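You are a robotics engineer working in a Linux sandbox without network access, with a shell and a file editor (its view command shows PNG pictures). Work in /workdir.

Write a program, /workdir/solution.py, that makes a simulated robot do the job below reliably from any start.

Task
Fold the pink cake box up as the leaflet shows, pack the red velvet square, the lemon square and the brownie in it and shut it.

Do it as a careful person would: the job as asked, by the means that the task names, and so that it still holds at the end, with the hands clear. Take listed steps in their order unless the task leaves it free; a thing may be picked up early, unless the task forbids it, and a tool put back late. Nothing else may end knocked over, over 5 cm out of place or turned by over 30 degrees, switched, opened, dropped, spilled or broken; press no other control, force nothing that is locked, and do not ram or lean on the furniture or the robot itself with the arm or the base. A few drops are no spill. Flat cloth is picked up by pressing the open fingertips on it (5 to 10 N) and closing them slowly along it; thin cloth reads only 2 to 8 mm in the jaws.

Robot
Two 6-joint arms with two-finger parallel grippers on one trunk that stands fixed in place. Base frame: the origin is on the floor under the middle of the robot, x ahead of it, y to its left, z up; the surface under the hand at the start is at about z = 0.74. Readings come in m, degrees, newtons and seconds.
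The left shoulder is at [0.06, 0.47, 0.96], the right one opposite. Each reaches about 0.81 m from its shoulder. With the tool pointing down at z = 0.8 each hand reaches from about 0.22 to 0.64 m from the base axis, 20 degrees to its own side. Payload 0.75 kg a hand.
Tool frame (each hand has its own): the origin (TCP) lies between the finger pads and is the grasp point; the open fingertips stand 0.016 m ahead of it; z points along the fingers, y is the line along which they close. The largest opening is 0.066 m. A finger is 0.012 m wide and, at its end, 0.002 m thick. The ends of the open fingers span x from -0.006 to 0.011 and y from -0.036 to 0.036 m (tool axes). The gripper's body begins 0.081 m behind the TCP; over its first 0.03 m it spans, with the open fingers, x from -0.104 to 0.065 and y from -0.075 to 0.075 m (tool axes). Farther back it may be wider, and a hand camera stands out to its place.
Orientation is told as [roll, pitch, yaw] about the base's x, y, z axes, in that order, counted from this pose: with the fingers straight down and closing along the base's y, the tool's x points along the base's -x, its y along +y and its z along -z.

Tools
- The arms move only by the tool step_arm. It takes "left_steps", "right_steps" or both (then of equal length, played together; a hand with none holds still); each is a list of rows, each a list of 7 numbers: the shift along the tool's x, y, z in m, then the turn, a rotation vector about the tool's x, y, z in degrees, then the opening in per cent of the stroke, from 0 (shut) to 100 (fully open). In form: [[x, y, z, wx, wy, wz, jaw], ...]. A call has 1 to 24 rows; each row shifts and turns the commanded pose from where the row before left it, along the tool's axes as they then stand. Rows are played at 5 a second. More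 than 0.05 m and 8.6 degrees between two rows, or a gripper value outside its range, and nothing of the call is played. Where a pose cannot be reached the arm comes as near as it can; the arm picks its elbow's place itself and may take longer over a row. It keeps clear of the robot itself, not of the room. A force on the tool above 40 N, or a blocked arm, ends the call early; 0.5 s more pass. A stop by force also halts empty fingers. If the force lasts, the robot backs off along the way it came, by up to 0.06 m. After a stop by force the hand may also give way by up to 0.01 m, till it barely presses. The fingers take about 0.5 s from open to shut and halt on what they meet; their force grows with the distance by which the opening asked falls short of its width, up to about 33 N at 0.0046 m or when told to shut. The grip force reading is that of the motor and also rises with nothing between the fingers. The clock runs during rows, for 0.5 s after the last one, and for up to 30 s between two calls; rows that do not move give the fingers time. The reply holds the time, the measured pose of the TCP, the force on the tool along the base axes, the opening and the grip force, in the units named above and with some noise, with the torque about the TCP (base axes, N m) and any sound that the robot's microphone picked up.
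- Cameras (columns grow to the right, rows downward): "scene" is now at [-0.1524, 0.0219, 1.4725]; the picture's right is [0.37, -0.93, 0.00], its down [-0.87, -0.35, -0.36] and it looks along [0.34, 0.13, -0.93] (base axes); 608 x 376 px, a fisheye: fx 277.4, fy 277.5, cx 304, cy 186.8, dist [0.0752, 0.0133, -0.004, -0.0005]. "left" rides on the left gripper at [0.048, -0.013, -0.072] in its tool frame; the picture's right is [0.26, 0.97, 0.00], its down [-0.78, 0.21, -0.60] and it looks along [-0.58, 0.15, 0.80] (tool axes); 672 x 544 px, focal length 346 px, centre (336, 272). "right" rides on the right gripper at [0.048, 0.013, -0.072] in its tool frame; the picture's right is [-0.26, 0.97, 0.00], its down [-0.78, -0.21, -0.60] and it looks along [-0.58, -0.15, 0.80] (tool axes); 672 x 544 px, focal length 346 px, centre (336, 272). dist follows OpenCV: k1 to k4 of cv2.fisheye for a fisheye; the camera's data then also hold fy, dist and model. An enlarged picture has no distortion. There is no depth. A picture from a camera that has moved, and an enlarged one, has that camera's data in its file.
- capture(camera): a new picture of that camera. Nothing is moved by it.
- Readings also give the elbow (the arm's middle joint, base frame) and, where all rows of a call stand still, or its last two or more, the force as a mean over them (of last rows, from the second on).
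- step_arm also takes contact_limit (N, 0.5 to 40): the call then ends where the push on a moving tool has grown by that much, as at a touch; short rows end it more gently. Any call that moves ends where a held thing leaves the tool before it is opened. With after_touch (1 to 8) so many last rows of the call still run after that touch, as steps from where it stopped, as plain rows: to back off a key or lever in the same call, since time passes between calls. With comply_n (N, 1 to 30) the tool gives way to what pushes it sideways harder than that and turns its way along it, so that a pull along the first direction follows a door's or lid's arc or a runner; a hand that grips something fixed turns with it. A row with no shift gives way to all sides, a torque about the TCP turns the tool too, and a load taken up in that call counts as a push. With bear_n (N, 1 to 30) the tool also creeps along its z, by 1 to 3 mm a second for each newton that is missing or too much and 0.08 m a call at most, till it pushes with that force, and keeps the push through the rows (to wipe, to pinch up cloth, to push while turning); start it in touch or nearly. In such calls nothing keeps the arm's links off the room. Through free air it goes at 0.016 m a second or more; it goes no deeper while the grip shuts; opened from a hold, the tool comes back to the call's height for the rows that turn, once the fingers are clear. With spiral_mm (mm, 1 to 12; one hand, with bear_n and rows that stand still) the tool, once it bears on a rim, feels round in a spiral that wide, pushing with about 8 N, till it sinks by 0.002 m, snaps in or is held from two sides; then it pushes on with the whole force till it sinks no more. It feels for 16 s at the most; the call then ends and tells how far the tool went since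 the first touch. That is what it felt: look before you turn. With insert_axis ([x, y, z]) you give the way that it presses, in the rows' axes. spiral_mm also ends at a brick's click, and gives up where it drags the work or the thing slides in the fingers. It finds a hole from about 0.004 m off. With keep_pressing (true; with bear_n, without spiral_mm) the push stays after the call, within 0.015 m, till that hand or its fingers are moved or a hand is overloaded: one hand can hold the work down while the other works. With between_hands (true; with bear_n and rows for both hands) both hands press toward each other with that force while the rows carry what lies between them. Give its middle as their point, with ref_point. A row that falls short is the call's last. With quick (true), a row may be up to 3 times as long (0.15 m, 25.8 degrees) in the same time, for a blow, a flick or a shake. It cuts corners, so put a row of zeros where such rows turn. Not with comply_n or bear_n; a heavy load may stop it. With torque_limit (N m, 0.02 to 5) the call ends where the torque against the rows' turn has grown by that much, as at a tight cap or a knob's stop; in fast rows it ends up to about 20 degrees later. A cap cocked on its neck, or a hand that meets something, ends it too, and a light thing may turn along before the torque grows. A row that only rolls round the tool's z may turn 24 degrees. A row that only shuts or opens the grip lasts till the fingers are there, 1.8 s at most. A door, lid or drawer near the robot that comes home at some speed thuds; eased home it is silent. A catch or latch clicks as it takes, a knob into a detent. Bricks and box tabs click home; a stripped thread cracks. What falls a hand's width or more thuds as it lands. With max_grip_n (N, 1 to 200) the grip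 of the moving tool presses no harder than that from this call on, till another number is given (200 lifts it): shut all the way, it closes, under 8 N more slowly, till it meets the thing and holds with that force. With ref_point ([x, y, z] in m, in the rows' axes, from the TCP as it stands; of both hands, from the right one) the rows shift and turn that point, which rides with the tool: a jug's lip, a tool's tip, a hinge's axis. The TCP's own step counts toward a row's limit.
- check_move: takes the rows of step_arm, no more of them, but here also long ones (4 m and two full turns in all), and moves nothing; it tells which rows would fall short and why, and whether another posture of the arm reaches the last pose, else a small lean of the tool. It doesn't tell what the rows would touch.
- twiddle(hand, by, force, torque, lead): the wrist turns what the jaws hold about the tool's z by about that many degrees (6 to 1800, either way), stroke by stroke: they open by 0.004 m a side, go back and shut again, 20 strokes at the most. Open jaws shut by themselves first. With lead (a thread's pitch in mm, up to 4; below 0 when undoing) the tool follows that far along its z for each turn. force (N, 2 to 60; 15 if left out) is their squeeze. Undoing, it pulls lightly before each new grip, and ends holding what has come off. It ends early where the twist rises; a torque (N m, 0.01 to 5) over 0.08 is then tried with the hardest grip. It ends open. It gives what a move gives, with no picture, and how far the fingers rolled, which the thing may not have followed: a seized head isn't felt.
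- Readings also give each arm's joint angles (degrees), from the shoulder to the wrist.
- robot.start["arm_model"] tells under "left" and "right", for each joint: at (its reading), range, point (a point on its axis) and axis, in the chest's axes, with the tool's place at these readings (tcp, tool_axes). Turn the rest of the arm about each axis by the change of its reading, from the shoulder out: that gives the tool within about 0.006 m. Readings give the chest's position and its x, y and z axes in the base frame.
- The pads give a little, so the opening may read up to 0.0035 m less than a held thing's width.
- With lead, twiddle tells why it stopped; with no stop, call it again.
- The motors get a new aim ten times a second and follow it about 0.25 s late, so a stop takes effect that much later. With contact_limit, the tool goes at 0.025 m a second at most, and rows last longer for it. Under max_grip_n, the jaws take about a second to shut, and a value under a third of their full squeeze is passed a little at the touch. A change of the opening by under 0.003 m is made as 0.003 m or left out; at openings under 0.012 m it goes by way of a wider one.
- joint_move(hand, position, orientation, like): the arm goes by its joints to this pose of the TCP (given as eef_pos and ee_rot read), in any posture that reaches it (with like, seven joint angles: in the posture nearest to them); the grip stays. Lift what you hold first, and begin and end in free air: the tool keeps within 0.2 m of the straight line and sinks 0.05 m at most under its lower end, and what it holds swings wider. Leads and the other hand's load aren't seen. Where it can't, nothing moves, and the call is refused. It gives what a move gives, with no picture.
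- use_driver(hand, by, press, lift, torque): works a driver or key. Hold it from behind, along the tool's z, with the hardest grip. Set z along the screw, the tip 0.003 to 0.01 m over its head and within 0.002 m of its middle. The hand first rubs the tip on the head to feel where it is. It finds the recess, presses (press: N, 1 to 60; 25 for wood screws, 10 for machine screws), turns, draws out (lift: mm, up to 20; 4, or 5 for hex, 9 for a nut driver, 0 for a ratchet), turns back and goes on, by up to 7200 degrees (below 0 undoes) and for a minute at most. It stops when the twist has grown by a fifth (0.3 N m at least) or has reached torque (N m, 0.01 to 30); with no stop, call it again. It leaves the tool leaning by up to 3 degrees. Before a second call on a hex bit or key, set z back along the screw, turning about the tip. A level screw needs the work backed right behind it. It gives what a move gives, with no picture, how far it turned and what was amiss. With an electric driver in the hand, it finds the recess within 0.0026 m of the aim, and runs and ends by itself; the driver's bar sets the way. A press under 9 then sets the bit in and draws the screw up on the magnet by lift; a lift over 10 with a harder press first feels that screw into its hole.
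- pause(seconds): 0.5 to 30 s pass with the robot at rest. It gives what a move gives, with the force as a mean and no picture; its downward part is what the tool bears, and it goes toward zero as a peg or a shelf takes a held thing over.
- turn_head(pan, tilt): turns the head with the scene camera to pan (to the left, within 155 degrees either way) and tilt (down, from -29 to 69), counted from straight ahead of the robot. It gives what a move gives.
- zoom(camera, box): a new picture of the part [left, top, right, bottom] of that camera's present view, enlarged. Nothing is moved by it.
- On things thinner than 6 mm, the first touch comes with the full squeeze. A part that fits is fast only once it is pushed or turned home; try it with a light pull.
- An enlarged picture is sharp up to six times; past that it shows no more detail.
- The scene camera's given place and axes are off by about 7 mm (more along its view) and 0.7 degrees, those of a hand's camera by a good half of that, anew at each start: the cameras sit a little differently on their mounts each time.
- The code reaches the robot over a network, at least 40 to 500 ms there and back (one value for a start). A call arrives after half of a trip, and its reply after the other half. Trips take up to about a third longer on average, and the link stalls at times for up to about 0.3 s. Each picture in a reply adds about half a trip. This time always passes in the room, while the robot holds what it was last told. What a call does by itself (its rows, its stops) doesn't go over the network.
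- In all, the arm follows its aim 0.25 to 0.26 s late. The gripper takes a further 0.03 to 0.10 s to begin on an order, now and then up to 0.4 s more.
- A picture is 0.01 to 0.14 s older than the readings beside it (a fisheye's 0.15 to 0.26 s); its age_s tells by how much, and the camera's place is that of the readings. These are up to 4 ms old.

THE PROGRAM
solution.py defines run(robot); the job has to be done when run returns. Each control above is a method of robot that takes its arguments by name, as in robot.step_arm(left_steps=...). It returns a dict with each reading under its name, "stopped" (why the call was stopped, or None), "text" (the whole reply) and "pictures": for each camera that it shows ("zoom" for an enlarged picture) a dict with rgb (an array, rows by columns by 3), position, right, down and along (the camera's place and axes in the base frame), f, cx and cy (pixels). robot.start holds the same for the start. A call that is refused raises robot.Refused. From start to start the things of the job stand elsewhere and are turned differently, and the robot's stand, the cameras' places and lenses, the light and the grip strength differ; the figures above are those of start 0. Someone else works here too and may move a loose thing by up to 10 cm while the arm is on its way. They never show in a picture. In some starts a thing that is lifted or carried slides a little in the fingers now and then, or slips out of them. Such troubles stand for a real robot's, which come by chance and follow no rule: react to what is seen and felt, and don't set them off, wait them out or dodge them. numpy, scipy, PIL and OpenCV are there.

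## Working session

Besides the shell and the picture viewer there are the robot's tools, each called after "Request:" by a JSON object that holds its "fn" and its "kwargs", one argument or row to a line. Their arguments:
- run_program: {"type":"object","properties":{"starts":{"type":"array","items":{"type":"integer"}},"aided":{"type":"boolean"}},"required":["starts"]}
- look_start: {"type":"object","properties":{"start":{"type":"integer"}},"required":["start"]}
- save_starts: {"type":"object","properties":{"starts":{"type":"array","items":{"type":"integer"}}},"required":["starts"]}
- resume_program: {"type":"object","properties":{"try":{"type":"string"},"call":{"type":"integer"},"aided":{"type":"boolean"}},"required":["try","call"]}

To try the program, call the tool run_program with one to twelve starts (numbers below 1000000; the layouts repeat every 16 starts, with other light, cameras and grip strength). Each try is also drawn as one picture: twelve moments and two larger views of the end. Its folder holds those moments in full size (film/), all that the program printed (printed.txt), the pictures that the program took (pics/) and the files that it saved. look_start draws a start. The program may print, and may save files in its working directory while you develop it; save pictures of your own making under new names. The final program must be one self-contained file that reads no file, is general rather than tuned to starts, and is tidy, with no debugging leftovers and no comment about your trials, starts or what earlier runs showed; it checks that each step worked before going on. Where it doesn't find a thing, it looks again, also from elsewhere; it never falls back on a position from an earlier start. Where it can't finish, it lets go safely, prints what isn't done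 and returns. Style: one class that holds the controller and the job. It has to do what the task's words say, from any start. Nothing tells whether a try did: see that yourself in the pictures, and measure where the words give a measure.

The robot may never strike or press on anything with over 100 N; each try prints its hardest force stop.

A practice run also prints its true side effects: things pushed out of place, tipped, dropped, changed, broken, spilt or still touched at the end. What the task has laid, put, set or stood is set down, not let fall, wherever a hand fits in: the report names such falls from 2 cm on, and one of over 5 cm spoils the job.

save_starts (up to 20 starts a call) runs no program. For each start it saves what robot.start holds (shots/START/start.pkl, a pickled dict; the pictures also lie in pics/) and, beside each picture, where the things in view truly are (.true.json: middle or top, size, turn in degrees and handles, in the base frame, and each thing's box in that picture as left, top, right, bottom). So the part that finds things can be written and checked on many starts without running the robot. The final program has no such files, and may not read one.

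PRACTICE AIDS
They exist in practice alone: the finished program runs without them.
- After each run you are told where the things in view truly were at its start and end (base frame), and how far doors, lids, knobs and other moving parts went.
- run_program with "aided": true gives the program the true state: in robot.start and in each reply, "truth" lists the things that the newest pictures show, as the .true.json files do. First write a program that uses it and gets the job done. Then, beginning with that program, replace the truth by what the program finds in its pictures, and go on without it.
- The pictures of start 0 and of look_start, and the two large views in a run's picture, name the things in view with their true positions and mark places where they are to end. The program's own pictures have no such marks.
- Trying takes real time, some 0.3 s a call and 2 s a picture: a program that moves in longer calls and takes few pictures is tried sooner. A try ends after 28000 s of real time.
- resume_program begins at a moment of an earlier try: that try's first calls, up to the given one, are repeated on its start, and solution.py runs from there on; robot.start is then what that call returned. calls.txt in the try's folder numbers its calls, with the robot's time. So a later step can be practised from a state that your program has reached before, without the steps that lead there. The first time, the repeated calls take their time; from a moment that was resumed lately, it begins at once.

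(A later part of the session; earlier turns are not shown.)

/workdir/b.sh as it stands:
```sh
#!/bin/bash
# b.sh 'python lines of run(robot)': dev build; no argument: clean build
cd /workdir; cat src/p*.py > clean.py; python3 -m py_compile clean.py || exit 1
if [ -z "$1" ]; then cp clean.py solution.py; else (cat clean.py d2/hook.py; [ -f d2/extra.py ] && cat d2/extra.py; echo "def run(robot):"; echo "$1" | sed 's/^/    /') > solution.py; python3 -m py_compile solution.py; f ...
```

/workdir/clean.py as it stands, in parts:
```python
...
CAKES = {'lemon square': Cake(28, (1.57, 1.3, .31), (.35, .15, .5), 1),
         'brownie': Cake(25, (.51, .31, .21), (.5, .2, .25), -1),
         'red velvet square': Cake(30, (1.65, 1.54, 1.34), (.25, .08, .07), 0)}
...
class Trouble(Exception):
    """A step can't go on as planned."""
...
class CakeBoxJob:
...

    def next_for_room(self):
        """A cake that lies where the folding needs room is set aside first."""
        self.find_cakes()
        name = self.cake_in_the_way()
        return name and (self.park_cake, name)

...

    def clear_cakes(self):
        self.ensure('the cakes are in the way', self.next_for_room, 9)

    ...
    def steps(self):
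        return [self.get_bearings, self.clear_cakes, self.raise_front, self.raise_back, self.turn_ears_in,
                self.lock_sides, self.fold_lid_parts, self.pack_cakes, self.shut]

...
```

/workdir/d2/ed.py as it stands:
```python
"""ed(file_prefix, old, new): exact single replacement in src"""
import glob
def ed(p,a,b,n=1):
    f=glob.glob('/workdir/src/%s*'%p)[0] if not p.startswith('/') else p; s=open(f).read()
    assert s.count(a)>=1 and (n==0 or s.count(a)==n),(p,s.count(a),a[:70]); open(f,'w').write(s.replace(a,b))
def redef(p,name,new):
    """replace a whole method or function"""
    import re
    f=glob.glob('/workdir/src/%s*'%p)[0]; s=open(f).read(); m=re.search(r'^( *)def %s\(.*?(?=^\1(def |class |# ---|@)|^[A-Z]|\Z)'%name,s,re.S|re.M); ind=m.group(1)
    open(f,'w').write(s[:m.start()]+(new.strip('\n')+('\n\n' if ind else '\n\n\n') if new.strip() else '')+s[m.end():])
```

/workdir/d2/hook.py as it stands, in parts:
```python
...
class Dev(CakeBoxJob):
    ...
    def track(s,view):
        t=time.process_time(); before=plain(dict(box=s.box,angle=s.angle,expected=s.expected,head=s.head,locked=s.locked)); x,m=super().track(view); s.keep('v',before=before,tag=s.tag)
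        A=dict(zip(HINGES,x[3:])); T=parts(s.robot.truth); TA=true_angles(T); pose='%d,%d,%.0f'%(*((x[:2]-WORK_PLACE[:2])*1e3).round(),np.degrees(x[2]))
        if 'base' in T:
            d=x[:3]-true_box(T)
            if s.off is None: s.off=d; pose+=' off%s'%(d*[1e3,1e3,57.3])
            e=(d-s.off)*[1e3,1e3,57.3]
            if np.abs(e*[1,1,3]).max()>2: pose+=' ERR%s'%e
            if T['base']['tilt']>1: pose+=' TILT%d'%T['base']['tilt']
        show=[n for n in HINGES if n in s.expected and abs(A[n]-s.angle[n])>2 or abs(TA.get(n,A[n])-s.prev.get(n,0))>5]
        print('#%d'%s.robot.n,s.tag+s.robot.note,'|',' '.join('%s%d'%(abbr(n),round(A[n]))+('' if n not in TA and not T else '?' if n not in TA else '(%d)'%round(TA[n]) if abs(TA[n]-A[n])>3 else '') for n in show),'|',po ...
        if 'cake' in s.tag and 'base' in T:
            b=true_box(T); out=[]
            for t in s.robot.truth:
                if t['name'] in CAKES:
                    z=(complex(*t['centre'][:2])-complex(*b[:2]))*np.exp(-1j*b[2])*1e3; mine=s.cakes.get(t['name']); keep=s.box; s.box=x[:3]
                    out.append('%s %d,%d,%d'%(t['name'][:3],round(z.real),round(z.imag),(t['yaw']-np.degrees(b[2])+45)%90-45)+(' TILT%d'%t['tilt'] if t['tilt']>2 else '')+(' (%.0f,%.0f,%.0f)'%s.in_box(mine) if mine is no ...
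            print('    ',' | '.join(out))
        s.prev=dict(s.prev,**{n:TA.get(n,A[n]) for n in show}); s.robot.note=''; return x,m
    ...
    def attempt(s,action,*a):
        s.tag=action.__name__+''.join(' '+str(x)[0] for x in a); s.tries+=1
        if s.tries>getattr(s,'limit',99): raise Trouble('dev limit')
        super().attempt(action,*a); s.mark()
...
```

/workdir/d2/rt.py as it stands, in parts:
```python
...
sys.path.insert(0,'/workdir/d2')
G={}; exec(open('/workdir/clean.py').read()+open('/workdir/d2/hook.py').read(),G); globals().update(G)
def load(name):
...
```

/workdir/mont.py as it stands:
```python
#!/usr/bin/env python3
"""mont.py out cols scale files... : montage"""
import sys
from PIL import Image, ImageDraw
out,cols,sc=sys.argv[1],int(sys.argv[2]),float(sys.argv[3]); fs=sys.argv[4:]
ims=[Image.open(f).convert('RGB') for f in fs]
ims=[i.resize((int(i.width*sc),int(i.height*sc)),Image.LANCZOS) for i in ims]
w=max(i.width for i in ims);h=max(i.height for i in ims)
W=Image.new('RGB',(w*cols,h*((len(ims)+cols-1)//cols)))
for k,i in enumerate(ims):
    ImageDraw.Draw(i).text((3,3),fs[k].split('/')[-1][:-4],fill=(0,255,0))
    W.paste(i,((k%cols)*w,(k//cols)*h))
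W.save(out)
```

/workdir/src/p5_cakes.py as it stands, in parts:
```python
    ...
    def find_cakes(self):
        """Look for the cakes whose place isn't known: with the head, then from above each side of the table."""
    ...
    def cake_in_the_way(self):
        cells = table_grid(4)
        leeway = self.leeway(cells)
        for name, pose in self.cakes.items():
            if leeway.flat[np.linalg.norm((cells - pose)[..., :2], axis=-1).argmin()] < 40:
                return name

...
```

View /workdir/runs/090_start2/film.png

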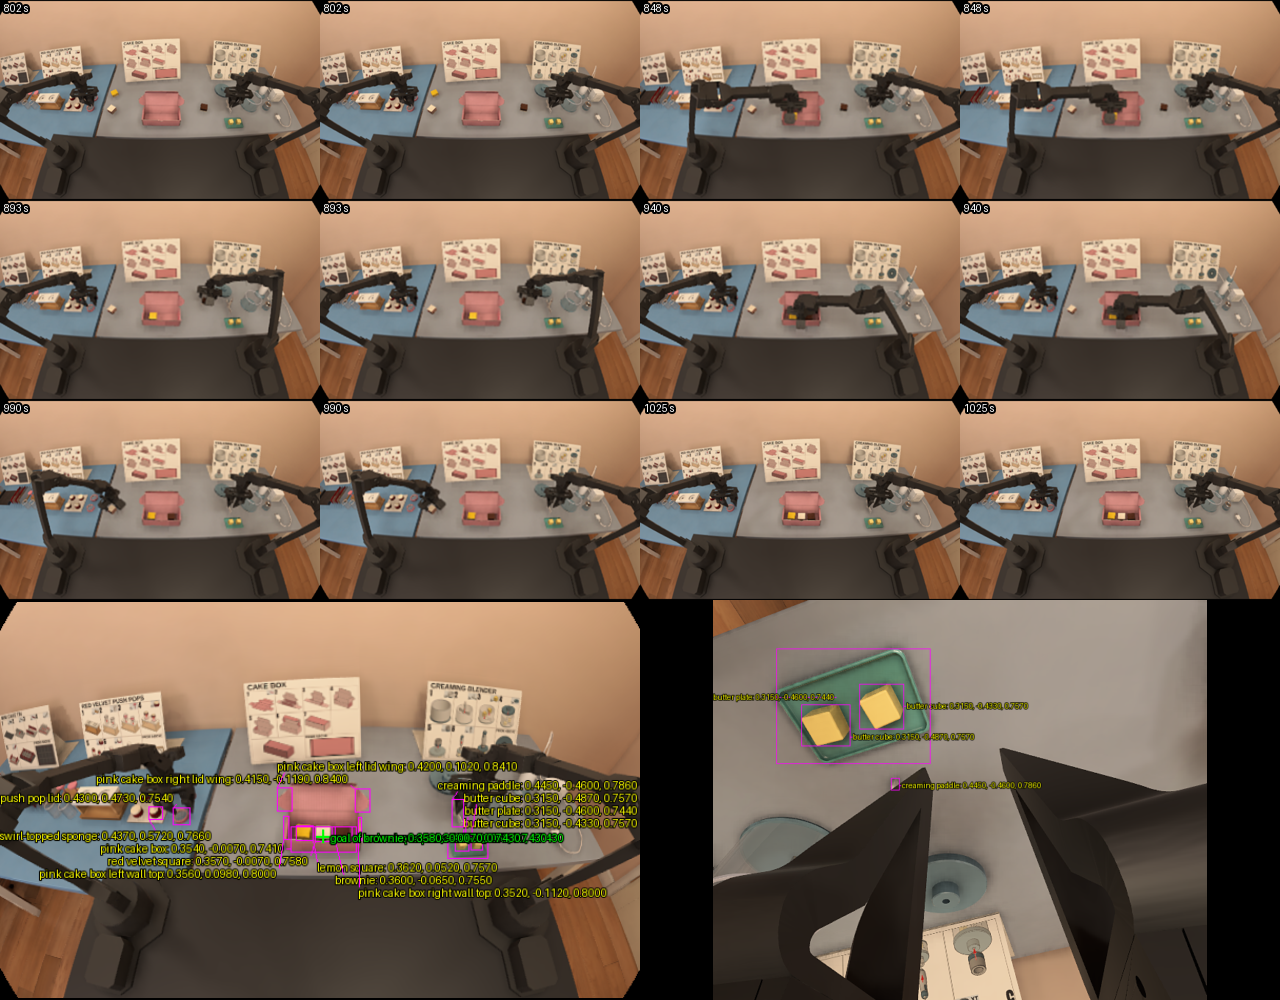

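```bash
cd /workdir; ls runs/090_start2 runs/090_start2/pics | grep -v json | tr '\n' ' '; sed -n 425,470p runs/090_start2/calls.txt | cut -c1-100 | head -60
```

```text
runs/090_start2: c401.pk c403.pk c404.pk c437.pk calls.txt film film.png lag.pk log.pk pics printed.txt s426.pkl s436.pkl s467.pkl s475.pkl s487.pkl s507.pkl solution.py v426.pk v436.pk v467.pk v475.pk v487.pk v507.pk  runs/090_start2/pics: 459_zoom.png 460_zoom.png 462_left.png 463_zoom.png 470_left.png 486_zoom.png 491_right.png 496_zoom.png 497_zoom.png 504_right.png 510_right.png 528_zoom.png 537_zoom.png 549_zoom.png 553_left.png 570_zoom.png 425 853.5 s step_arm
426 853.6 s zoom
427 860.0 s step_arm
428 861.3 s step_arm
429 862.3 s step_arm
430 863.2 s step_arm
431 863.3 s capture
432 865.6 s step_arm
433 867.2 s step_arm
434 872.6 s step_arm
435 873.4 s step_arm
436 873.5 s zoom
437 874.5 s zoom
438 880.3 s step_arm
439 881.7 s step_arm
440 882.7 s step_arm
441 883.6 s step_arm
442 884.6 s step_arm
443 885.6 s step_arm
444 885.7 s capture
445 887.0 s step_arm
446 888.0 s step_arm
447 889.0 s step_arm
448 889.9 s step_arm
449 890.9 s step_arm
450 891.0 s capture
451 892.3 s step_arm
452 893.3 s step_arm
453 894.3 s step_arm
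454 895.9 s step_arm
455 896.8 s step_arm
456 897.8 s step_arm
457 901.2 s step_arm
458 906.6 s step_arm
459 911.2 s step_arm
460 912.2 s step_arm
461 913.2 s step_arm
462 915.5 s step_arm
463 917.1 s step_arm
464 919.8 s step_arm
465 923.8 s step_arm
466 929.2 s step_arm
467 929.3 s zoom
468 935.4 s step_arm
469 936.4 s step_arm
470 937.4 s step_arm
```

```bash
cd /workdir && python3 - <<'E'
exec(open('d2/ed.py').read())
redef('p6','next_for_room','')
redef('p6','clear_cakes','')
redef('p6','ensure','''
    def make_room(self):
        """Set aside the cakes that lie where the walls are to be folded."""
        for _ in range(8):
            self.find_cakes()
            name = self.cake_in_the_way()
            if not name:
                return
            self.attempt(self.park_cake, name)
        raise Trouble('the cakes are in the way of the folding')

    def ensure(self, goal, next_action, tries):
        """Do what next_action() names, until it names nothing more."""
        for _ in range(tries):
            if len(self.locked) < 2:
                self.make_room()
            action = next_action()
            if not action:
                return
            self.attempt(*action)
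        if next_action():
            raise Trouble(goal)
''')
ed('p6',"self.get_bearings, self.clear_cakes, self.raise_front, self.raise_back, self.turn_ears_in,\n                self.lock_sides, self.fold_lid_parts","self.get_bearings, self.raise_front, self.raise_back, self.turn_ears_in, self.lock_sides,\n                self.fold_lid_parts")
ed('/workdir/d2/hook.py',"""                if t['name'] in CAKES:""","""                if t['name'] in CAKES and (t['name'][0]==s.tag[-1] or s.tag[0]=='s' or t['name'][0]=='r'==s.tag[-1]):""")
E
./b.sh "s=begin(robot); play(s)"
```

```text
(no output)
```

Request:
{"fn": "run_program", "kwargs": {
  "starts": [0,3,8,12,13],
  "aided": true
}}

```text
start 0: the program ran to its end; ended at 1145 s after 523 calls; force stops 0; side effects: none; picture: runs/091_start0/film.png
truly, at the start (base frame, m): pink cake box middle [0.397, -0.014, 0.741], turned -79.0 degrees; red velvet square middle [0.295, 0.29, 0.755], turned 57.0 degrees; pink cake box inside top [0.401, -0.013, 0.743], turned -79.0 degrees; lemon square middle [0.461, 0.26, 0.754], turned -25.0 degrees; brownie middle [0.338, -0.296, 0.752], turned -91.0 degrees; pink cake box front wall middle [0.325, -0.028, 0.741], turned to -0.0 degrees (shut 90.0, open 0.0); pink cake box right front ear middle [0.351, -0.149, 0.741], turned to -0.0 degrees (shut 90.0, open 0.0); pink cake box right outer wall middle [0.423, -0.149, 0.741], turned to -0.0 degrees (shut 90.0, open 0.0); pink cake box right wall top middle [0.429, -0.18, 0.741], turned to -0.0 degrees (shut 90.0, open 0.0); pink cake box back wall middle [0.469, 0.0, 0.741], turned to -0.0 degrees (shut 90.0, open 0.0); pink cake box right back ear middle [0.491, -0.122, 0.741], turned to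 0.0 degrees (shut 90.0, open 0.0); pink cake box right inner wall middle [0.435, -0.211, 0.741], turned to 0.0 degrees (shut 90.0, open 0.0); pink cake box left inner wall middle [0.358, 0.184, 0.741], turned to 0.0 degrees (shut 90.0, open 0.0); pink cake box left front ear middle [0.303, 0.094, 0.741], turned to -0.0 degrees (shut 90.0, open 0.0); pink cake box left wall top middle [0.364, 0.153, 0.741], turned to -0.0 degrees (shut 90.0, open 0.0); pink cake box left outer wall middle [0.371, 0.121, 0.741], turned to -0.0 degrees (shut 90.0, open 0.0)
truly, at the end (base frame, m): pink cake box middle [0.363, -0.013, 0.741], turned -89.0 degrees; butter cube middle [0.315, -0.483, 0.757], turned -85.0 degrees; push pop lid middle [0.43, 0.423, 0.754], turned -90.0 degrees; butter plate middle [0.315, -0.51, 0.744], turned -90.0 degrees; butter cube middle [0.315, -0.537, 0.757], turned -94.0 degrees; creaming paddle middle [0.445, -0.51, 0.786], turned 0.0 degrees; swirl-topped sponge middle [0.437, 0.522, 0.766], turned -90.0 degrees; push pop lid middle [0.52, 0.423, 0.754], turned -90.0 degrees; pink cake box right wall top middle [0.365, -0.118, 0.8], turned to 83.9 degrees (shut 90.0, open 0.0); flat-topped sponge middle [0.513, 0.522, 0.761], turned -90.0 degrees; pink cake box right outer wall middle [0.365, -0.121, 0.771], turned to 89.5 degrees (shut 90.0, open 0.0); sponge board middle [0.475, 0.56, 0.744], turned -90.0 degrees; pink cake box right front ear middle [0.339, -0.118, 0.769], turned to 89.3 degrees (shut 90.0, open 0.0); flat-topped sponge middle [0.437, 0.598, 0.761], turned -90.0 degrees; pink cake box right inner wall middle [0.365, -0.114, 0.772], turned to 95.3 degrees (shut 90.0, open 0.0); pink cake box right lid wing middle [0.367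, -0.107, 0.777], turned to 99.4 degrees (shut 90.0, open 0.0)
truly, parts that move: pink cake box front wall turns from 90 (shut) to 0 (open) degrees: -0 at the start, -0 to 123 on the way, 90.6 at the end; pink cake box right front ear turns from 90 (shut) to 0 (open) degrees: -0 at the start, -1.6 to 144.1 on the way, 89.3 at the end; pink cake box right outer wall turns from 90 (shut) to 0 (open) degrees: -0 at the start, -0.1 to 90.5 on the way, 89.5 at the end; pink cake box right wall top turns from 90 (shut) to 0 (open) degrees: -0 at the start, -1.5 to 101.6 on the way, 83.9 at the end; pink cake box back wall turns from 90 (shut) to 0 (open) degrees: -0 at the start, -0 to 92 on the way, 89.1 at the end; pink cake box right back ear turns from 90 (shut) to 0 (open) degrees: 0 at the start, -26.8 to 129.8 on the way, 89.3 at the end; pink cake box right inner wall turns from 90 (shut) to 0 (open) degrees: 0 at the start, 0 to 119.8 on the way, 95.3 at the end; pink cake box left inner wall turns from 90 (shut) to 0 (open) degrees: 0 at the start, 0 to 116.5 on the way, 96.9 at the end
#49  |  | 27,-14,11 off[0.2 0.4 0.2] 
#69 park_cake l |  | 27,-14,11 
     lem 194,236,-5 (192,234,-4)
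#89 park_cake b |  | 27,-14,11 
     bro -123,-304,-17 (-122,-304,-17)
#114 park_cake r |  | 27,-14,11 
     red 262,256,-5 (263,254,-5)
#123 slide_blank |  | 2,-1,2 
#145 prise_front | F23? | 12,-1,4 
#156 squeeze_front | F66? | 26,0,2 
#165 slide_blank |  | 1,0,0 
#180 prise_wing | Rw7? | -1,7,0 
#195 prise_wing | Rw13? | -3,17,-1 
#203 slide_blank |  | -1,2,-1 
#222 roll_back | F63? B83? Lbe-9? Rbe-10? Rw6? | -22,4,9 
#232 slide_blank |  | -4,-1,1 
#247 fold_ears l | F59? Lfe77? Lbe50? Lw16? | 0,-5,-2 
#261 fold_ears r | F55? B74? Rfe76? Rbe67? | 2,-5,-2 
#275 prise_side r | Ri7 | 2,5,-2 
#287 lift_side r | Ro33? Ri12 | 3,5,-2 
#302 roll_side r <click> | Rbe77? Ro89? Rt92? Ri94? | 2,5,-4 
#317 prise_side l | Li10 | 2,-1,-3 
#332 lift_side l | Lbe56? Lo32? Li19(12) | 4,-1,-3 
#349 roll_side l <click> | Lbe73? Lo90? Lt91? Li91? Rbe84? Rt92(84) | 6,-2,-2 ERR[ 2.1 -1.3 -0.1] 
#360 stand_front | F91? Rfe81? | 2,-2,-2 
#372 fold_flap | fl65? Lbe83? | -3,-2,-2 ERR[ 2.3 -0.2 -0.5] 
#386 fold_wings | lid-7? fl54? Lw51 Lt91(83) Rw50 Rt94? | -16,-1,-2 
#399 shift_box |  | 0,-1,-0 
#422 pack_cake l | Lbe88? | 0,-1,-0 
     lem 7,47,0 (5,46,2)
#442 pack_cake b | Lt90? Rt100(84) | 0,-1,-0 ERR[ 2.1 -0.5 -0.3] 
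     bro 4,-50,0 (3,-49,1)
#452 spread_cakes | Lt90(82) Rt100? | 1,0,-0 
     red 236,287,6 (233,287,6) | lem 8,56,-5 (6,56,-2) | bro 5,-62,5 (5,-61,6)
#461 spread_cakes | Rfe89? | 1,0,-0 
     red 236,286,6 (233,287,6) | lem 8,57,-6 (6,57,-5) | bro 5,-63,5 (5,-61,6)
#489 pack_cake r |  | 1,0,-0 
     red 4,3,0 (1,4,0)
#500 tuck_wings | B96? Lfe83? Lw103? Lt89? Rw101 Rt103(84) | 2,-11,3 
#511 shut_lid STOP#504(stopped in row 24 (right han) | lid27? fl95? Rfe95? Rbe92? | -5,-13,1 
#520 press_lid | lid81? fl89? | -5,-13,1 
end #523 sim 1144s real 1011s cpu 46s

start 3: the program ran to its end; ended at 261 s after 140 calls; force stops 0; side effects: none; picture: runs/091_start3/film.png
truly, at the start (base frame, m): pink cake box middle [0.35, -0.027, 0.741], turned -76.0 degrees; red velvet square middle [0.345, 0.232, 0.755], turned 17.0 degrees; pink cake box inside top [0.354, -0.026, 0.743], turned -76.0 degrees; lemon square middle [0.465, 0.226, 0.754], turned -23.0 degrees; brownie middle [0.602, -0.301, 0.752], turned 108.0 degrees; pink cake box left back ear middle [0.39, 0.11, 0.741], turned to 0.0 degrees (shut 90.0, open 0.0); pink cake box left wall top middle [0.31, 0.138, 0.741], turned to -0.0 degrees (shut 90.0, open 0.0); pink cake box left lid wing middle [0.462, 0.121, 0.741], turned to 0.0 degrees (shut 90.0, open 0.0); pink cake box left inner wall middle [0.302, 0.168, 0.741], turned to -0.0 degrees (shut 90.0, open 0.0); pink cake box left outer wall middle [0.317, 0.106, 0.741], turned to -0.0 degrees (shut 90.0, open 0.0); pink cake box right front ear middle [0.31, -0.165, 0.741], turned to -0.0 degrees (shut 90.0, open 0.0); pink cake box right outer wall middle [0.383, -0.161, 0.741], turned to 0.0 degrees (shut 90.0, open 0.0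); pink cake box right wall top middle [0.391, -0.192, 0.741], turned to -0.0 degrees (shut 90.0, open 0.0); pink cake box front wall middle [0.279, -0.045, 0.741], turned to 0.0 degrees (shut 90.0, open 0.0); pink cake box right inner wall middle [0.398, -0.223, 0.741], turned to -0.0 degrees (shut 90.0, open 0.0); pink cake box right back ear middle [0.449, -0.131, 0.741], turned to 0.0 degrees (shut 90.0, open 0.0)
truly, at the end (base frame, m): pink cake box middle [0.35, -0.027, 0.741], turned -76.0 degrees; red velvet square middle [0.543, 0.231, 0.755], turned 5.0 degrees; pink cake box inside top [0.354, -0.026, 0.743], turned -76.0 degrees; lemon square middle [0.465, 0.226, 0.754], turned -23.0 degrees; brownie middle [0.602, -0.301, 0.752], turned 108.0 degrees; push pop lid middle [0.43, 0.373, 0.754], turned -90.0 degrees; swirl-topped sponge middle [0.437, 0.472, 0.766], turned -90.0 degrees; butter cube middle [0.315, -0.533, 0.757], turned -85.0 degrees; pink cake box right inner wall middle [0.398, -0.223, 0.741], turned to -0.0 degrees (shut 90.0, open 0.0); push pop lid middle [0.52, 0.373, 0.754], turned -90.0 degrees; flat-topped sponge middle [0.437, 0.548, 0.761], turned -90.0 degrees; butter plate middle [0.315, -0.56, 0.744], turned -90.0 degrees; pink cake box right wall top middle [0.391, -0.192, 0.741], turned to -0.0 degrees (shut 90.0, open 0.0); sponge board middle [0.475, 0.51, 0.744], turned -90.0 degrees; pink cake box left inner wall middle [0.302, 0.168, 0.741], turned to -0.0 degrees (shut 90.0, open 0.0); creaming paddle middle [0.445, -0.56, 0.786], turned 0.0 degrees
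truly, parts that move: pink cake box left back ear turns from 90 (shut) to 0 (open) degrees: 0 at the start, 0 to 0 on the way, 0 at the end; pink cake box left wall top turns from 90 (shut) to 0 (open) degrees: -0 at the start, -0 to -0 on the way, -0 at the end; pink cake box left lid wing turns from 90 (shut) to 0 (open) degrees: 0 at the start, 0 to 0 on the way, 0 at the end; pink cake box left inner wall turns from 90 (shut) to 0 (open) degrees: -0 at the start, -0 to -0 on the way, -0 at the end; pink cake box left outer wall turns from 90 (shut) to 0 (open) degrees: -0 at the start, -0 to -0 on the way, -0 at the end; pink cake box right front ear turns from 90 (shut) to 0 (open) degrees: -0 at the start, -0 to -0 on the way, -0 at the end; pink cake box right outer wall turns from 90 (shut) to 0 (open) degrees: 0 at the start, 0 to 0 on the way, 0 at the end; pink cake box right wall top turns from 90 (shut) to 0 (open) degrees: -0 at the start, -0 to -0 on the way, -0 at the end
#44  |  | -18,-26,14 off[1.9 1.1 0.5] 
park_cake: the lemon square was not between the fingers
#54 park_cake l |  | -18,-26,14 
     lem 173,218,-37 (169,217,-36)
#78 park_cake r |  | -18,-26,14 
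     red 250,204,-9 (249,204,-9)
park_cake: the lemon square was not between the fingers
#87 park_cake l |  | -18,-26,14 
     lem 173,218,-37 (170,217,-36)
park_cake: the lemon square was not between the fingers
#96 park_cake l |  | -18,-26,14 
     lem 173,218,-37 (170,217,-36)
park_cake: the lemon square was not between the fingers
#108 park_cake l |  | -18,-26,14 
     lem 173,218,-37 (170,217,-36)
park_cake: the lemon square was not between the fingers
#120 park_cake l |  | -18,-26,14 
     lem 173,218,-37 (169,217,-36)
park_cake: the lemon square was not between the fingers
#131 park_cake l |  | -18,-26,14 
     lem 173,218,-37 (170,217,-36)
park_cake: the lemon square was not between the fingers
#140 park_cake l |  | -18,-26,14 
     lem 173,218,-37 (170,217,-36)
NOT DONE: the cakes are in the way of the folding 
end #140 sim 260s real 176s cpu 15s

start 8: the program ran to its end; ended at 95 s after 71 calls; force stops 0; side effects: none; picture: runs/091_start8/film.png
truly, at the start (base frame, m): pink cake box middle [0.413, -0.035, 0.741], turned -80.0 degrees; red velvet square middle [0.308, 0.24, 0.755], turned 134.0 degrees; pink cake box inside top [0.417, -0.034, 0.743], turned -80.0 degrees; lemon square middle [0.501, 0.222, 0.754], turned 172.0 degrees; brownie middle [0.337, -0.419, 0.752], turned 106.0 degrees; pink cake box left wall top middle [0.382, 0.132, 0.741], turned to -0.0 degrees (shut 90.0, open 0.0); pink cake box left inner wall middle [0.376, 0.163, 0.741], turned to -0.0 degrees (shut 90.0, open 0.0); pink cake box left outer wall middle [0.388, 0.1, 0.741], turned to -0.0 degrees (shut 90.0, open 0.0); pink cake box left back ear middle [0.461, 0.1, 0.741], turned to 0.0 degrees (shut 90.0, open 0.0); pink cake box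 right front ear middle [0.365, -0.169, 0.741], turned to -0.0 degrees (shut 90.0, open 0.0); pink cake box left front ear middle [0.32, 0.074, 0.741], turned to -0.0 degrees (shut 90.0, open 0.0); pink cake box right outer wall middle [0.438, -0.17, 0.741], turned to -0.0 degrees (shut 90.0, open 0.0); pink cake box right wall top middle [0.444, -0.202, 0.741], turned to -0.0 degrees (shut 90.0, open 0.0); pink cake box right inner wall middle [0.45, -0.233, 0.741], turned to 0.0 degrees (shut 90.0, open 0.0); pink cake box left lid wing middle [0.533, 0.107, 0.741], turned to 0.0 degrees (shut 90.0, open 0.0); pink cake box front wall middle [0.341, -0.048, 0.741], turned to -0.0 degrees (shut 90.0, open 0.0)
truly, at the end (base frame, m): pink cake box middle [0.413, -0.035, 0.741], turned -80.0 degrees; red velvet square middle [0.308, 0.24, 0.755], turned 134.0 degrees; pink cake box inside top [0.417, -0.034, 0.743], turned -80.0 degrees; lemon square middle [0.501, 0.222, 0.754], turned 172.0 degrees; brownie middle [0.337, -0.419, 0.752], turned 106.0 degrees; push pop lid middle [0.43, 0.373, 0.754], turned -90.0 degrees; swirl-topped sponge middle [0.437, 0.472, 0.766], turned -90.0 degrees; butter cube middle [0.315, -0.533, 0.757], turned -85.0 degrees; push pop lid middle [0.52, 0.373, 0.754], turned -90.0 degrees; butter plate middle [0.315, -0.56, 0.744], turned -90.0 degrees; pink cake box right inner wall middle [0.45, -0.233, 0.741], turned to 0.0 degrees (shut 90.0, open 0.0); flat-topped sponge middle [0.513, 0.472, 0.761], turned -90.0 degrees; flat-topped sponge middle [0.437, 0.548, 0.761], turned -90.0 degrees; creaming paddle middle [0.445, -0.56, 0.786], turned 0.0 degrees; sponge board middle [0.475, 0.51, 0.744], turned -90.0 degrees; butter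 cube middle [0.315, -0.587, 0.757], turned -94.0 degrees
truly, parts that move: pink cake box left wall top turns from 90 (shut) to 0 (open) degrees: -0 at the start, -0 to -0 on the way, -0 at the end; pink cake box left inner wall turns from 90 (shut) to 0 (open) degrees: -0 at the start, -0 to -0 on the way, -0 at the end; pink cake box left outer wall turns from 90 (shut) to 0 (open) degrees: -0 at the start, -0 to -0 on the way, -0 at the end; pink cake box left back ear turns from 90 (shut) to 0 (open) degrees: 0 at the start, 0 to 0 on the way, 0 at the end; pink cake box right front ear turns from 90 (shut) to 0 (open) degrees: -0 at the start, -0 to -0 on the way, -0 at the end; pink cake box left front ear turns from 90 (shut) to 0 (open) degrees: -0 at the start, -0 to -0 on the way, -0 at the end; pink cake box right outer wall turns from 90 (shut) to 0 (open) degrees: -0 at the start, -0 to -0 on the way, -0 at the end; pink cake box right wall top turns from 90 (shut) to 0 (open) degrees: -0 at the start, -0 to -0 on the way, -0 at the end
#54  |  | 40,-29,11 off[-3.5  6.4  1. ] 
NOT DONE: the lemon square was not found 
end #71 sim 95s real 68s cpu 6s

start 12: the program ran to its end; ended at 185 s after 141 calls; force stops 0; side effects: none; picture: runs/091_start12/film.png
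truly, at the start (base frame, m): pink cake box middle [0.322, -0.063, 0.741], turned -51.0 degrees; red velvet square middle [0.284, 0.225, 0.755], turned 105.0 degrees; pink cake box inside top [0.326, -0.061, 0.743], turned -51.0 degrees; lemon square middle [0.474, 0.258, 0.754], turned -20.0 degrees; brownie middle [0.246, -0.279, 0.752], turned -2.0 degrees; pink cake box right front ear middle [0.345, -0.204, 0.741], turned to -0.0 degrees (shut 90.0, open 0.0); pink cake box front wall middle [0.266, -0.109, 0.741], turned to -0.0 degrees (shut 90.0, open 0.0); pink cake box right outer wall middle [0.409, -0.17, 0.741], turned to -0.0 degrees (shut 90.0, open 0.0); pink cake box left back ear middle [0.299, 0.078, 0.741], turned to 0.0 degrees (shut 90.0, open 0.0); pink cake box left outer wall middle [0.236, 0.043, 0.741], turned to -0.0 degrees (shut 90.0, open 0.0); pink cake box left wall top middle [0.215, 0.068, 0.741], turned to -0.0 degrees (shut 90.0, open 0.0); pink cake box right wall top middle [0.43, -0.195, 0.741], turned to -0.0 degrees (shut 90.0, open 0.0); pink cake box left inner wall middle [0.195, 0.093, 0.741], turned to -0.0 degrees (shut 90.0, open 0.0); pink cake box left lid wing middle [0.359, 0.119, 0.741], turned to 0.0 degrees (shut 90.0, open 0.0); pink cake box right back ear middle [0.456, -0.114, 0.741], turned to 0.0 degrees (shut 90.0, open 0.0); pink cake box back wall middle [0.379, -0.017, 0.741], turned to -0.0 degrees (shut 90.0, open 0.0)
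truly, at the end (base frame, m): pink cake box middle [0.322, -0.063, 0.741], turned -51.0 degrees; red velvet square middle [0.284, 0.225, 0.755], turned 105.0 degrees; pink cake box inside top [0.326, -0.061, 0.743], turned -51.0 degrees; lemon square middle [0.474, 0.258, 0.754], turned -20.0 degrees; brownie middle [0.246, -0.279, 0.752], turned -2.0 degrees; push pop lid middle [0.38, 0.423, 0.754], turned -90.0 degrees; butter cube middle [0.265, -0.483, 0.757], turned -85.0 degrees; creaming paddle middle [0.395, -0.51, 0.786], turned 0.0 degrees; push pop lid middle [0.47, 0.423, 0.754], turned -90.0 degrees; swirl-topped sponge middle [0.387, 0.522, 0.766], turned -90.0 degrees; butter plate middle [0.265, -0.51, 0.744], turned -90.0 degrees; butter cube middle [0.265, -0.537, 0.757], turned -94.0 degrees; pink cake box right front ear middle [0.345, -0.204, 0.741], turned to -0.0 degrees (shut 90.0, open 0.0); flat-topped sponge middle [0.463, 0.522, 0.761], turned -90.0 degrees; pink cake box right inner wall middle [0.45, -0.219, 0.741], turned to 0.0 degrees (shut 90.0, open 0.0); pink cake box right wall top middle [0.43, -0.195, 0.741], turned to -0.0 degrees (shut 90.0, open 0.0)
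truly, parts that move: pink cake box right front ear turns from 90 (shut) to 0 (open) degrees: -0 at the start, -0 to -0 on the way, -0 at the end; pink cake box front wall turns from 90 (shut) to 0 (open) degrees: -0 at the start, -0 to -0 on the way, -0 at the end; pink cake box right outer wall turns from 90 (shut) to 0 (open) degrees: -0 at the start, -0 to -0 on the way, -0 at the end; pink cake box left back ear turns from 90 (shut) to 0 (open) degrees: 0 at the start, 0 to 0 on the way, 0 at the end; pink cake box left outer wall turns from 90 (shut) to 0 (open) degrees: -0 at the start, -0 to -0 on the way, -0 at the end; pink cake box left wall top turns from 90 (shut) to 0 (open) degrees: -0 at the start, -0 to -0 on the way, -0 at the end; pink cake box right wall top turns from 90 (shut) to 0 (open) degrees: -0 at the start, -0 to -0 on the way, -0 at the end; pink cake box left inner wall turns from 90 (shut) to 0 (open) degrees: -0 at the start, -0 to -0 on the way, -0 at the end
#50  | Lfe21? Lt15? Li16? | -47,-59,39 off[ 0.6  4.5 -0. ] m28
#99  | Lfe31? Lw-6? Lo9? Li10? Rbe7? | -50,-58,39 ERR[-3.4  0.2  0.3] m35
#141  |  | -50,-58,39 ERR[-3.1  1.  -0. ] m38
NOT DONE: the flat box was not found 
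end #141 sim 184s real 132s cpu 11s

start 13: the program ran to its end; ended at 1130 s after 525 calls; force stops 0; side effects: none; picture: runs/091_start13/film.png
truly, at the start (base frame, m): pink cake box middle [0.347, 0.011, 0.741], turned -114.0 degrees; red velvet square middle [0.294, 0.311, 0.755], turned -76.0 degrees; pink cake box inside top [0.35, 0.009, 0.743], turned -114.0 degrees; lemon square middle [0.469, 0.316, 0.754], turned 116.0 degrees; brownie middle [0.552, -0.286, 0.752], turned 126.0 degrees; pink cake box right front ear middle [0.231, -0.073, 0.741], turned to -0.0 degrees (shut 90.0, open 0.0); pink cake box right outer wall middle [0.291, -0.115, 0.741], turned to -0.0 degrees (shut 90.0, open 0.0); pink cake box right wall top middle [0.278, -0.144, 0.741], turned to -0.0 degrees (shut 90.0, open 0.0); pink cake box front wall middle [0.28, 0.041, 0.741], turned to -0.0 degrees (shut 90.0, open 0.0); pink cake box right back ear middle [0.361, -0.131, 0.741], turned to 0.0 degrees (shut 90.0, open 0.0); pink cake box right inner wall middle [0.265, -0.173, 0.741], turned to 0.0 degrees (shut 90.0, open 0.0); pink cake box back wall middle [0.413, -0.019, 0.741], turned to -0.0 degrees (shut 90.0, open 0.0); pink cake box left wall top middle [0.416, 0.166, 0.741], turned to -0.0 degrees (shut 90.0, open 0.0); pink cake box left front ear middle [0.332, 0.153, 0.741], turned to -0.0 degrees (shut 90.0, open 0.0); pink cake box left inner wall middle [0.429, 0.195, 0.741], turned to -0.0 degrees (shut 90.0, open 0.0); pink cake box left outer wall middle [0.403, 0.137, 0.741], turned to -0.0 degrees (shut 90.0, open 0.0)
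truly, at the end (base frame, m): pink cake box middle [0.37, -0.005, 0.741], turned -90.0 degrees; red velvet square middle [0.334, 0.335, 0.755], turned -84.0 degrees; pink cake box inside top [0.374, -0.005, 0.743], turned -90.0 degrees; lemon square middle [0.377, 0.056, 0.757], turned 85.0 degrees; brownie middle [0.378, -0.064, 0.755], turned -174.0 degrees; butter cube middle [0.315, -0.433, 0.757], turned -85.0 degrees; butter plate middle [0.315, -0.46, 0.744], turned -90.0 degrees; butter cube middle [0.315, -0.487, 0.757], turned -94.0 degrees; creaming paddle middle [0.445, -0.46, 0.786], turned 0.0 degrees; push pop lid middle [0.43, 0.473, 0.754], turned -90.0 degrees; swirl-topped sponge middle [0.437, 0.572, 0.766], turned -90.0 degrees; pink cake box right lid wing middle [0.434, -0.115, 0.841], turned to 49.5 degrees (shut 90.0, open 0.0); pink cake box right wall top middle [0.371, -0.11, 0.8], turned to 83.0 degrees (shut 90.0, open 0.0); pink cake box left lid wing middle [0.432, 0.105, 0.841], turned to 52.1 degrees (shut 90.0, open 0.0); pink cake box right outer wall middle [0.371, -0.113, 0.771], turned to 89.5 degrees (shut 90.0, open 0.0); pink cake box left wall top middle [0.37, 0.101, 0.8], turned to 82.7 degrees (shut 90.0, open 0.0)
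truly, parts that move: pink cake box right front ear turns from 90 (shut) to 0 (open) degrees: -0 at the start, -0 to 128.3 on the way, 89.3 at the end; pink cake box right outer wall turns from 90 (shut) to 0 (open) degrees: -0 at the start, -0.1 to 90.6 on the way, 89.5 at the end; pink cake box right wall top turns from 90 (shut) to 0 (open) degrees: -0 at the start, -1.5 to 103.6 on the way, 83 at the end; pink cake box front wall turns from 90 (shut) to 0 (open) degrees: -0 at the start, -0 to 122.3 on the way, 90.6 at the end; pink cake box right back ear turns from 90 (shut) to 0 (open) degrees: 0 at the start, -22.6 to 134.6 on the way, 89.2 at the end; pink cake box right inner wall turns from 90 (shut) to 0 (open) degrees: 0 at the start, 0 to 112.4 on the way, 96.3 at the end; pink cake box back wall turns from 90 (shut) to 0 (open) degrees: -0 at the start, -0.1 to 97 on the way, 69.8 at the end; pink cake box left wall top turns from 90 (shut) to 0 (open) degrees: -0 at the start, -1.6 to 103.8 on the way, 82.7 at the end
 | -2,5,-5 
#156 prise_front | F24 | 10,5,-5 
#165 slide_blank |  | 4,1,-3 
#176 squeeze_front | F64 | 16,-2,-3 
#187 slide_blank |  | 2,0,-2 
#202 prise_wing | Rw5? | 4,12,-3 
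#210 slide_blank |  | -1,2,0 
#225 prise_wing | Rw13? | -2,11,1 
#248 roll_back | B82 Lbe-8 Rbe-8? Rw6? | -23,10,9 
#256 slide_blank |  | 1,0,1 
#273 fold_ears l | F55? B73? Lfe72? Lbe65? | 1,1,1 
#288 fold_ears r | Rfe70? Rbe69? | 1,1,1 
#302 prise_side r | fl8? Ro0? Ri9 | 1,15,-0 
#317 lift_side r | Ro32? Ri14 | 3,15,0 
#333 roll_side r <click> | lid-6? Ro88? Rt91? Ri91? | 3,15,-1 
#345 prise_side l | Lo-3(0) Li6 Rbe75? | 2,5,-2 
#359 prise_side l | Lw6? Li12 Rfe75(89) Rt94(83) | -1,-6,-2 
#371 lift_side l | Lo29? Li15 Rfe75? | 0,-6,-2 ERR[2.  1.2 0.2] 
#388 roll_side l <click> | Lfe77? Lbe77? Lw8(0) Lo89? Lt92(83) Li91? Rfe74(89) | 3,-3,0 ERR[3.9 0.7 0.1] 
#398 stand_front | F91? Lbe82? Rfe77? Rbe81? | -4,-1,-0 
#410 fold_flap | fl65? | -9,2,-1 
#424 fold_wings | B76? fl60? Lw55 Li96? Rw51 | -18,3,-2 
#436 shift_box | Lbe87? | -2,0,-0 
#458 pack_cake l | lid-11? Lfe82? Ri96? | -2,0,-0 
     lem 6,48,0 (4,46,0)
#484 pack_cake b | Li91? | -2,0,-0 
     bro 6,-49,-1 (6,-49,2)
#496 spread_cakes |  | -1,-2,0 ERR[1.  2.1 0.2] 
     red -36,340,6 (300,11,2) | lem 7,61,-5 (6,58,-5) | bro 7,-54,2 (5,-54,4)
#509 spread_cakes |  | -1,-2,0 
     red -36,340,6 (300,11,2) | lem 7,61,-5 (6,58,-5) | bro 8,-59,6 (7,-59,6)
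pack_cake: the red velvet square is out of reach
#511 pack_cake r |  | -1,-2,0 ERR[1.  2.1 0.2] 
     red -36,340,6 (300,11,2)
pack_cake: the red velvet square is out of reach
#513 pack_cake r |  | -1,-2,0 ERR[1.  2.1 0.2] 
     red -36,340,6 (300,11,2)
pack_cake: the red velvet square is out of reach
#515 pack_cake r |  | -1,-2,0 ERR[1.  2.3 0.2] 
     red -36,340,6 (300,10,2)
pack_cake: the red velvet square is out of reach
#517 pack_cake r |  | -1,-2,0 ERR[1.  2.6 0.2] 
     red -36,340,6 (300,10,2)
pack_cake: the red velvet square is out of reach
#519 pack_cake r |  | -1,-2,0 ERR[1.  2.6 0.2] 
     red -36,340,6 (300,10,2)
pack_cake: the red velvet square is out of reach
#521 pack_cake r |  | -1,-2,0 ERR[1.1 2.5 0.2] 
     red -36,340,6 (300,10,2)
pack_cake: the red velvet square is out of reach
#523 pack_cake r |  | -1,-2,0 ERR[1.  2.5 0.2] 
     red -36,340,6 (300,10,2)
pack_cake: the red velvet square is out of reach
#525 pack_cake r | Rfe85? | -1,-2,0 ERR[1.  2.5 0.2] 
     red -36,340,6 (300,10,2)
NOT DONE: the cakes are not packed 
end #525 sim 1130s real 992s cpu 52s
```

```bash
cd /workdir; sed -n 500,523p runs/091_start0/calls.txt | cut -c1-150; ls runs/091_start0/pics | grep png | tail -6; ls runs/091_start3/pics runs/091_start8/pics | grep png | tr '\n' ' '; cd runs; python3 ../mont.py /tmp/m.png 3 0.75 $(ls 091_start0/pics/*png | tail -4) $(ls 091_start3/pics/*left.png | tail -1) $(ls 091_start8/pics/*zoom.png | tail -1)
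```

```text
500 1082.6 s zoom
501 1087.9 s step_arm
502 1088.9 s step_arm
503 1089.9 s step_arm
504 1096.1 s step_arm
505 1097.0 s joint_move
506 1098.4 s joint_move
507 1099.6 s step_arm
508 1102.2 s step_arm
509 1105.3 s step_arm
510 1109.4 s step_arm
511 1109.5 s zoom
512 1115.0 s step_arm
513 1115.1 s capture
514 1119.8 s step_arm
515 1123.3 s step_arm
516 1124.3 s step_arm
517 1128.4 s step_arm
518 1130.8 s step_arm
519 1134.1 s step_arm
520 1134.2 s zoom
521 1139.6 s step_arm
522 1139.8 s capture
523 1144.5 s step_arm
547_zoom.png
559_zoom.png
570_zoom.png
572_left.png
580_zoom.png
582_left.png
000_left.png 000_right.png 000_scene.png 006_scene.png 007_zoom.png 010_left.png 011_right.png 019_left.png 020_right.png 025_left.png 026_right.png 032_left.png 033_right.png 037_left.png 038_right.png 040_left.png 041_right.png 044_left.png 045_right.png 049_left.png 050_right.png 053_zoom.png 054_zoom.png 055_zoom.png 059_left.png 066_zoom.png 067_zoom.png 076_left.png 097_zoom.png 098_zoom.png 102_left.png 109_zoom.png 110_zoom.png 114_left.png 120_zoom.png 121_zoom.png 128_left.png 134_zoom.png 135_zoom.png 142_left.png 148_zoom.png 149_zoom.png 155_left.png 161_zoom.png 162_zoom.png 165_left.png 171_zoom.png 000_left.png 000_right.png 000_scene.png 006_scene.png 007_zoom.png 014_left.png 015_right.png 021_left.png 022_right.png 029_left.png 031_right.png 038_left.png 039_right.png 042_left.png 043_right.png 050_left.png 051_right.png 057_left.png 058_right.png 061_left.png 062_right.png 065_zoom.png 066_zoom.png 068_left.png 069_zoom.png 073_left.png 074_zoom.png 078_right.png 079_zoom.png 083_right.png 084_zoom.png 
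```

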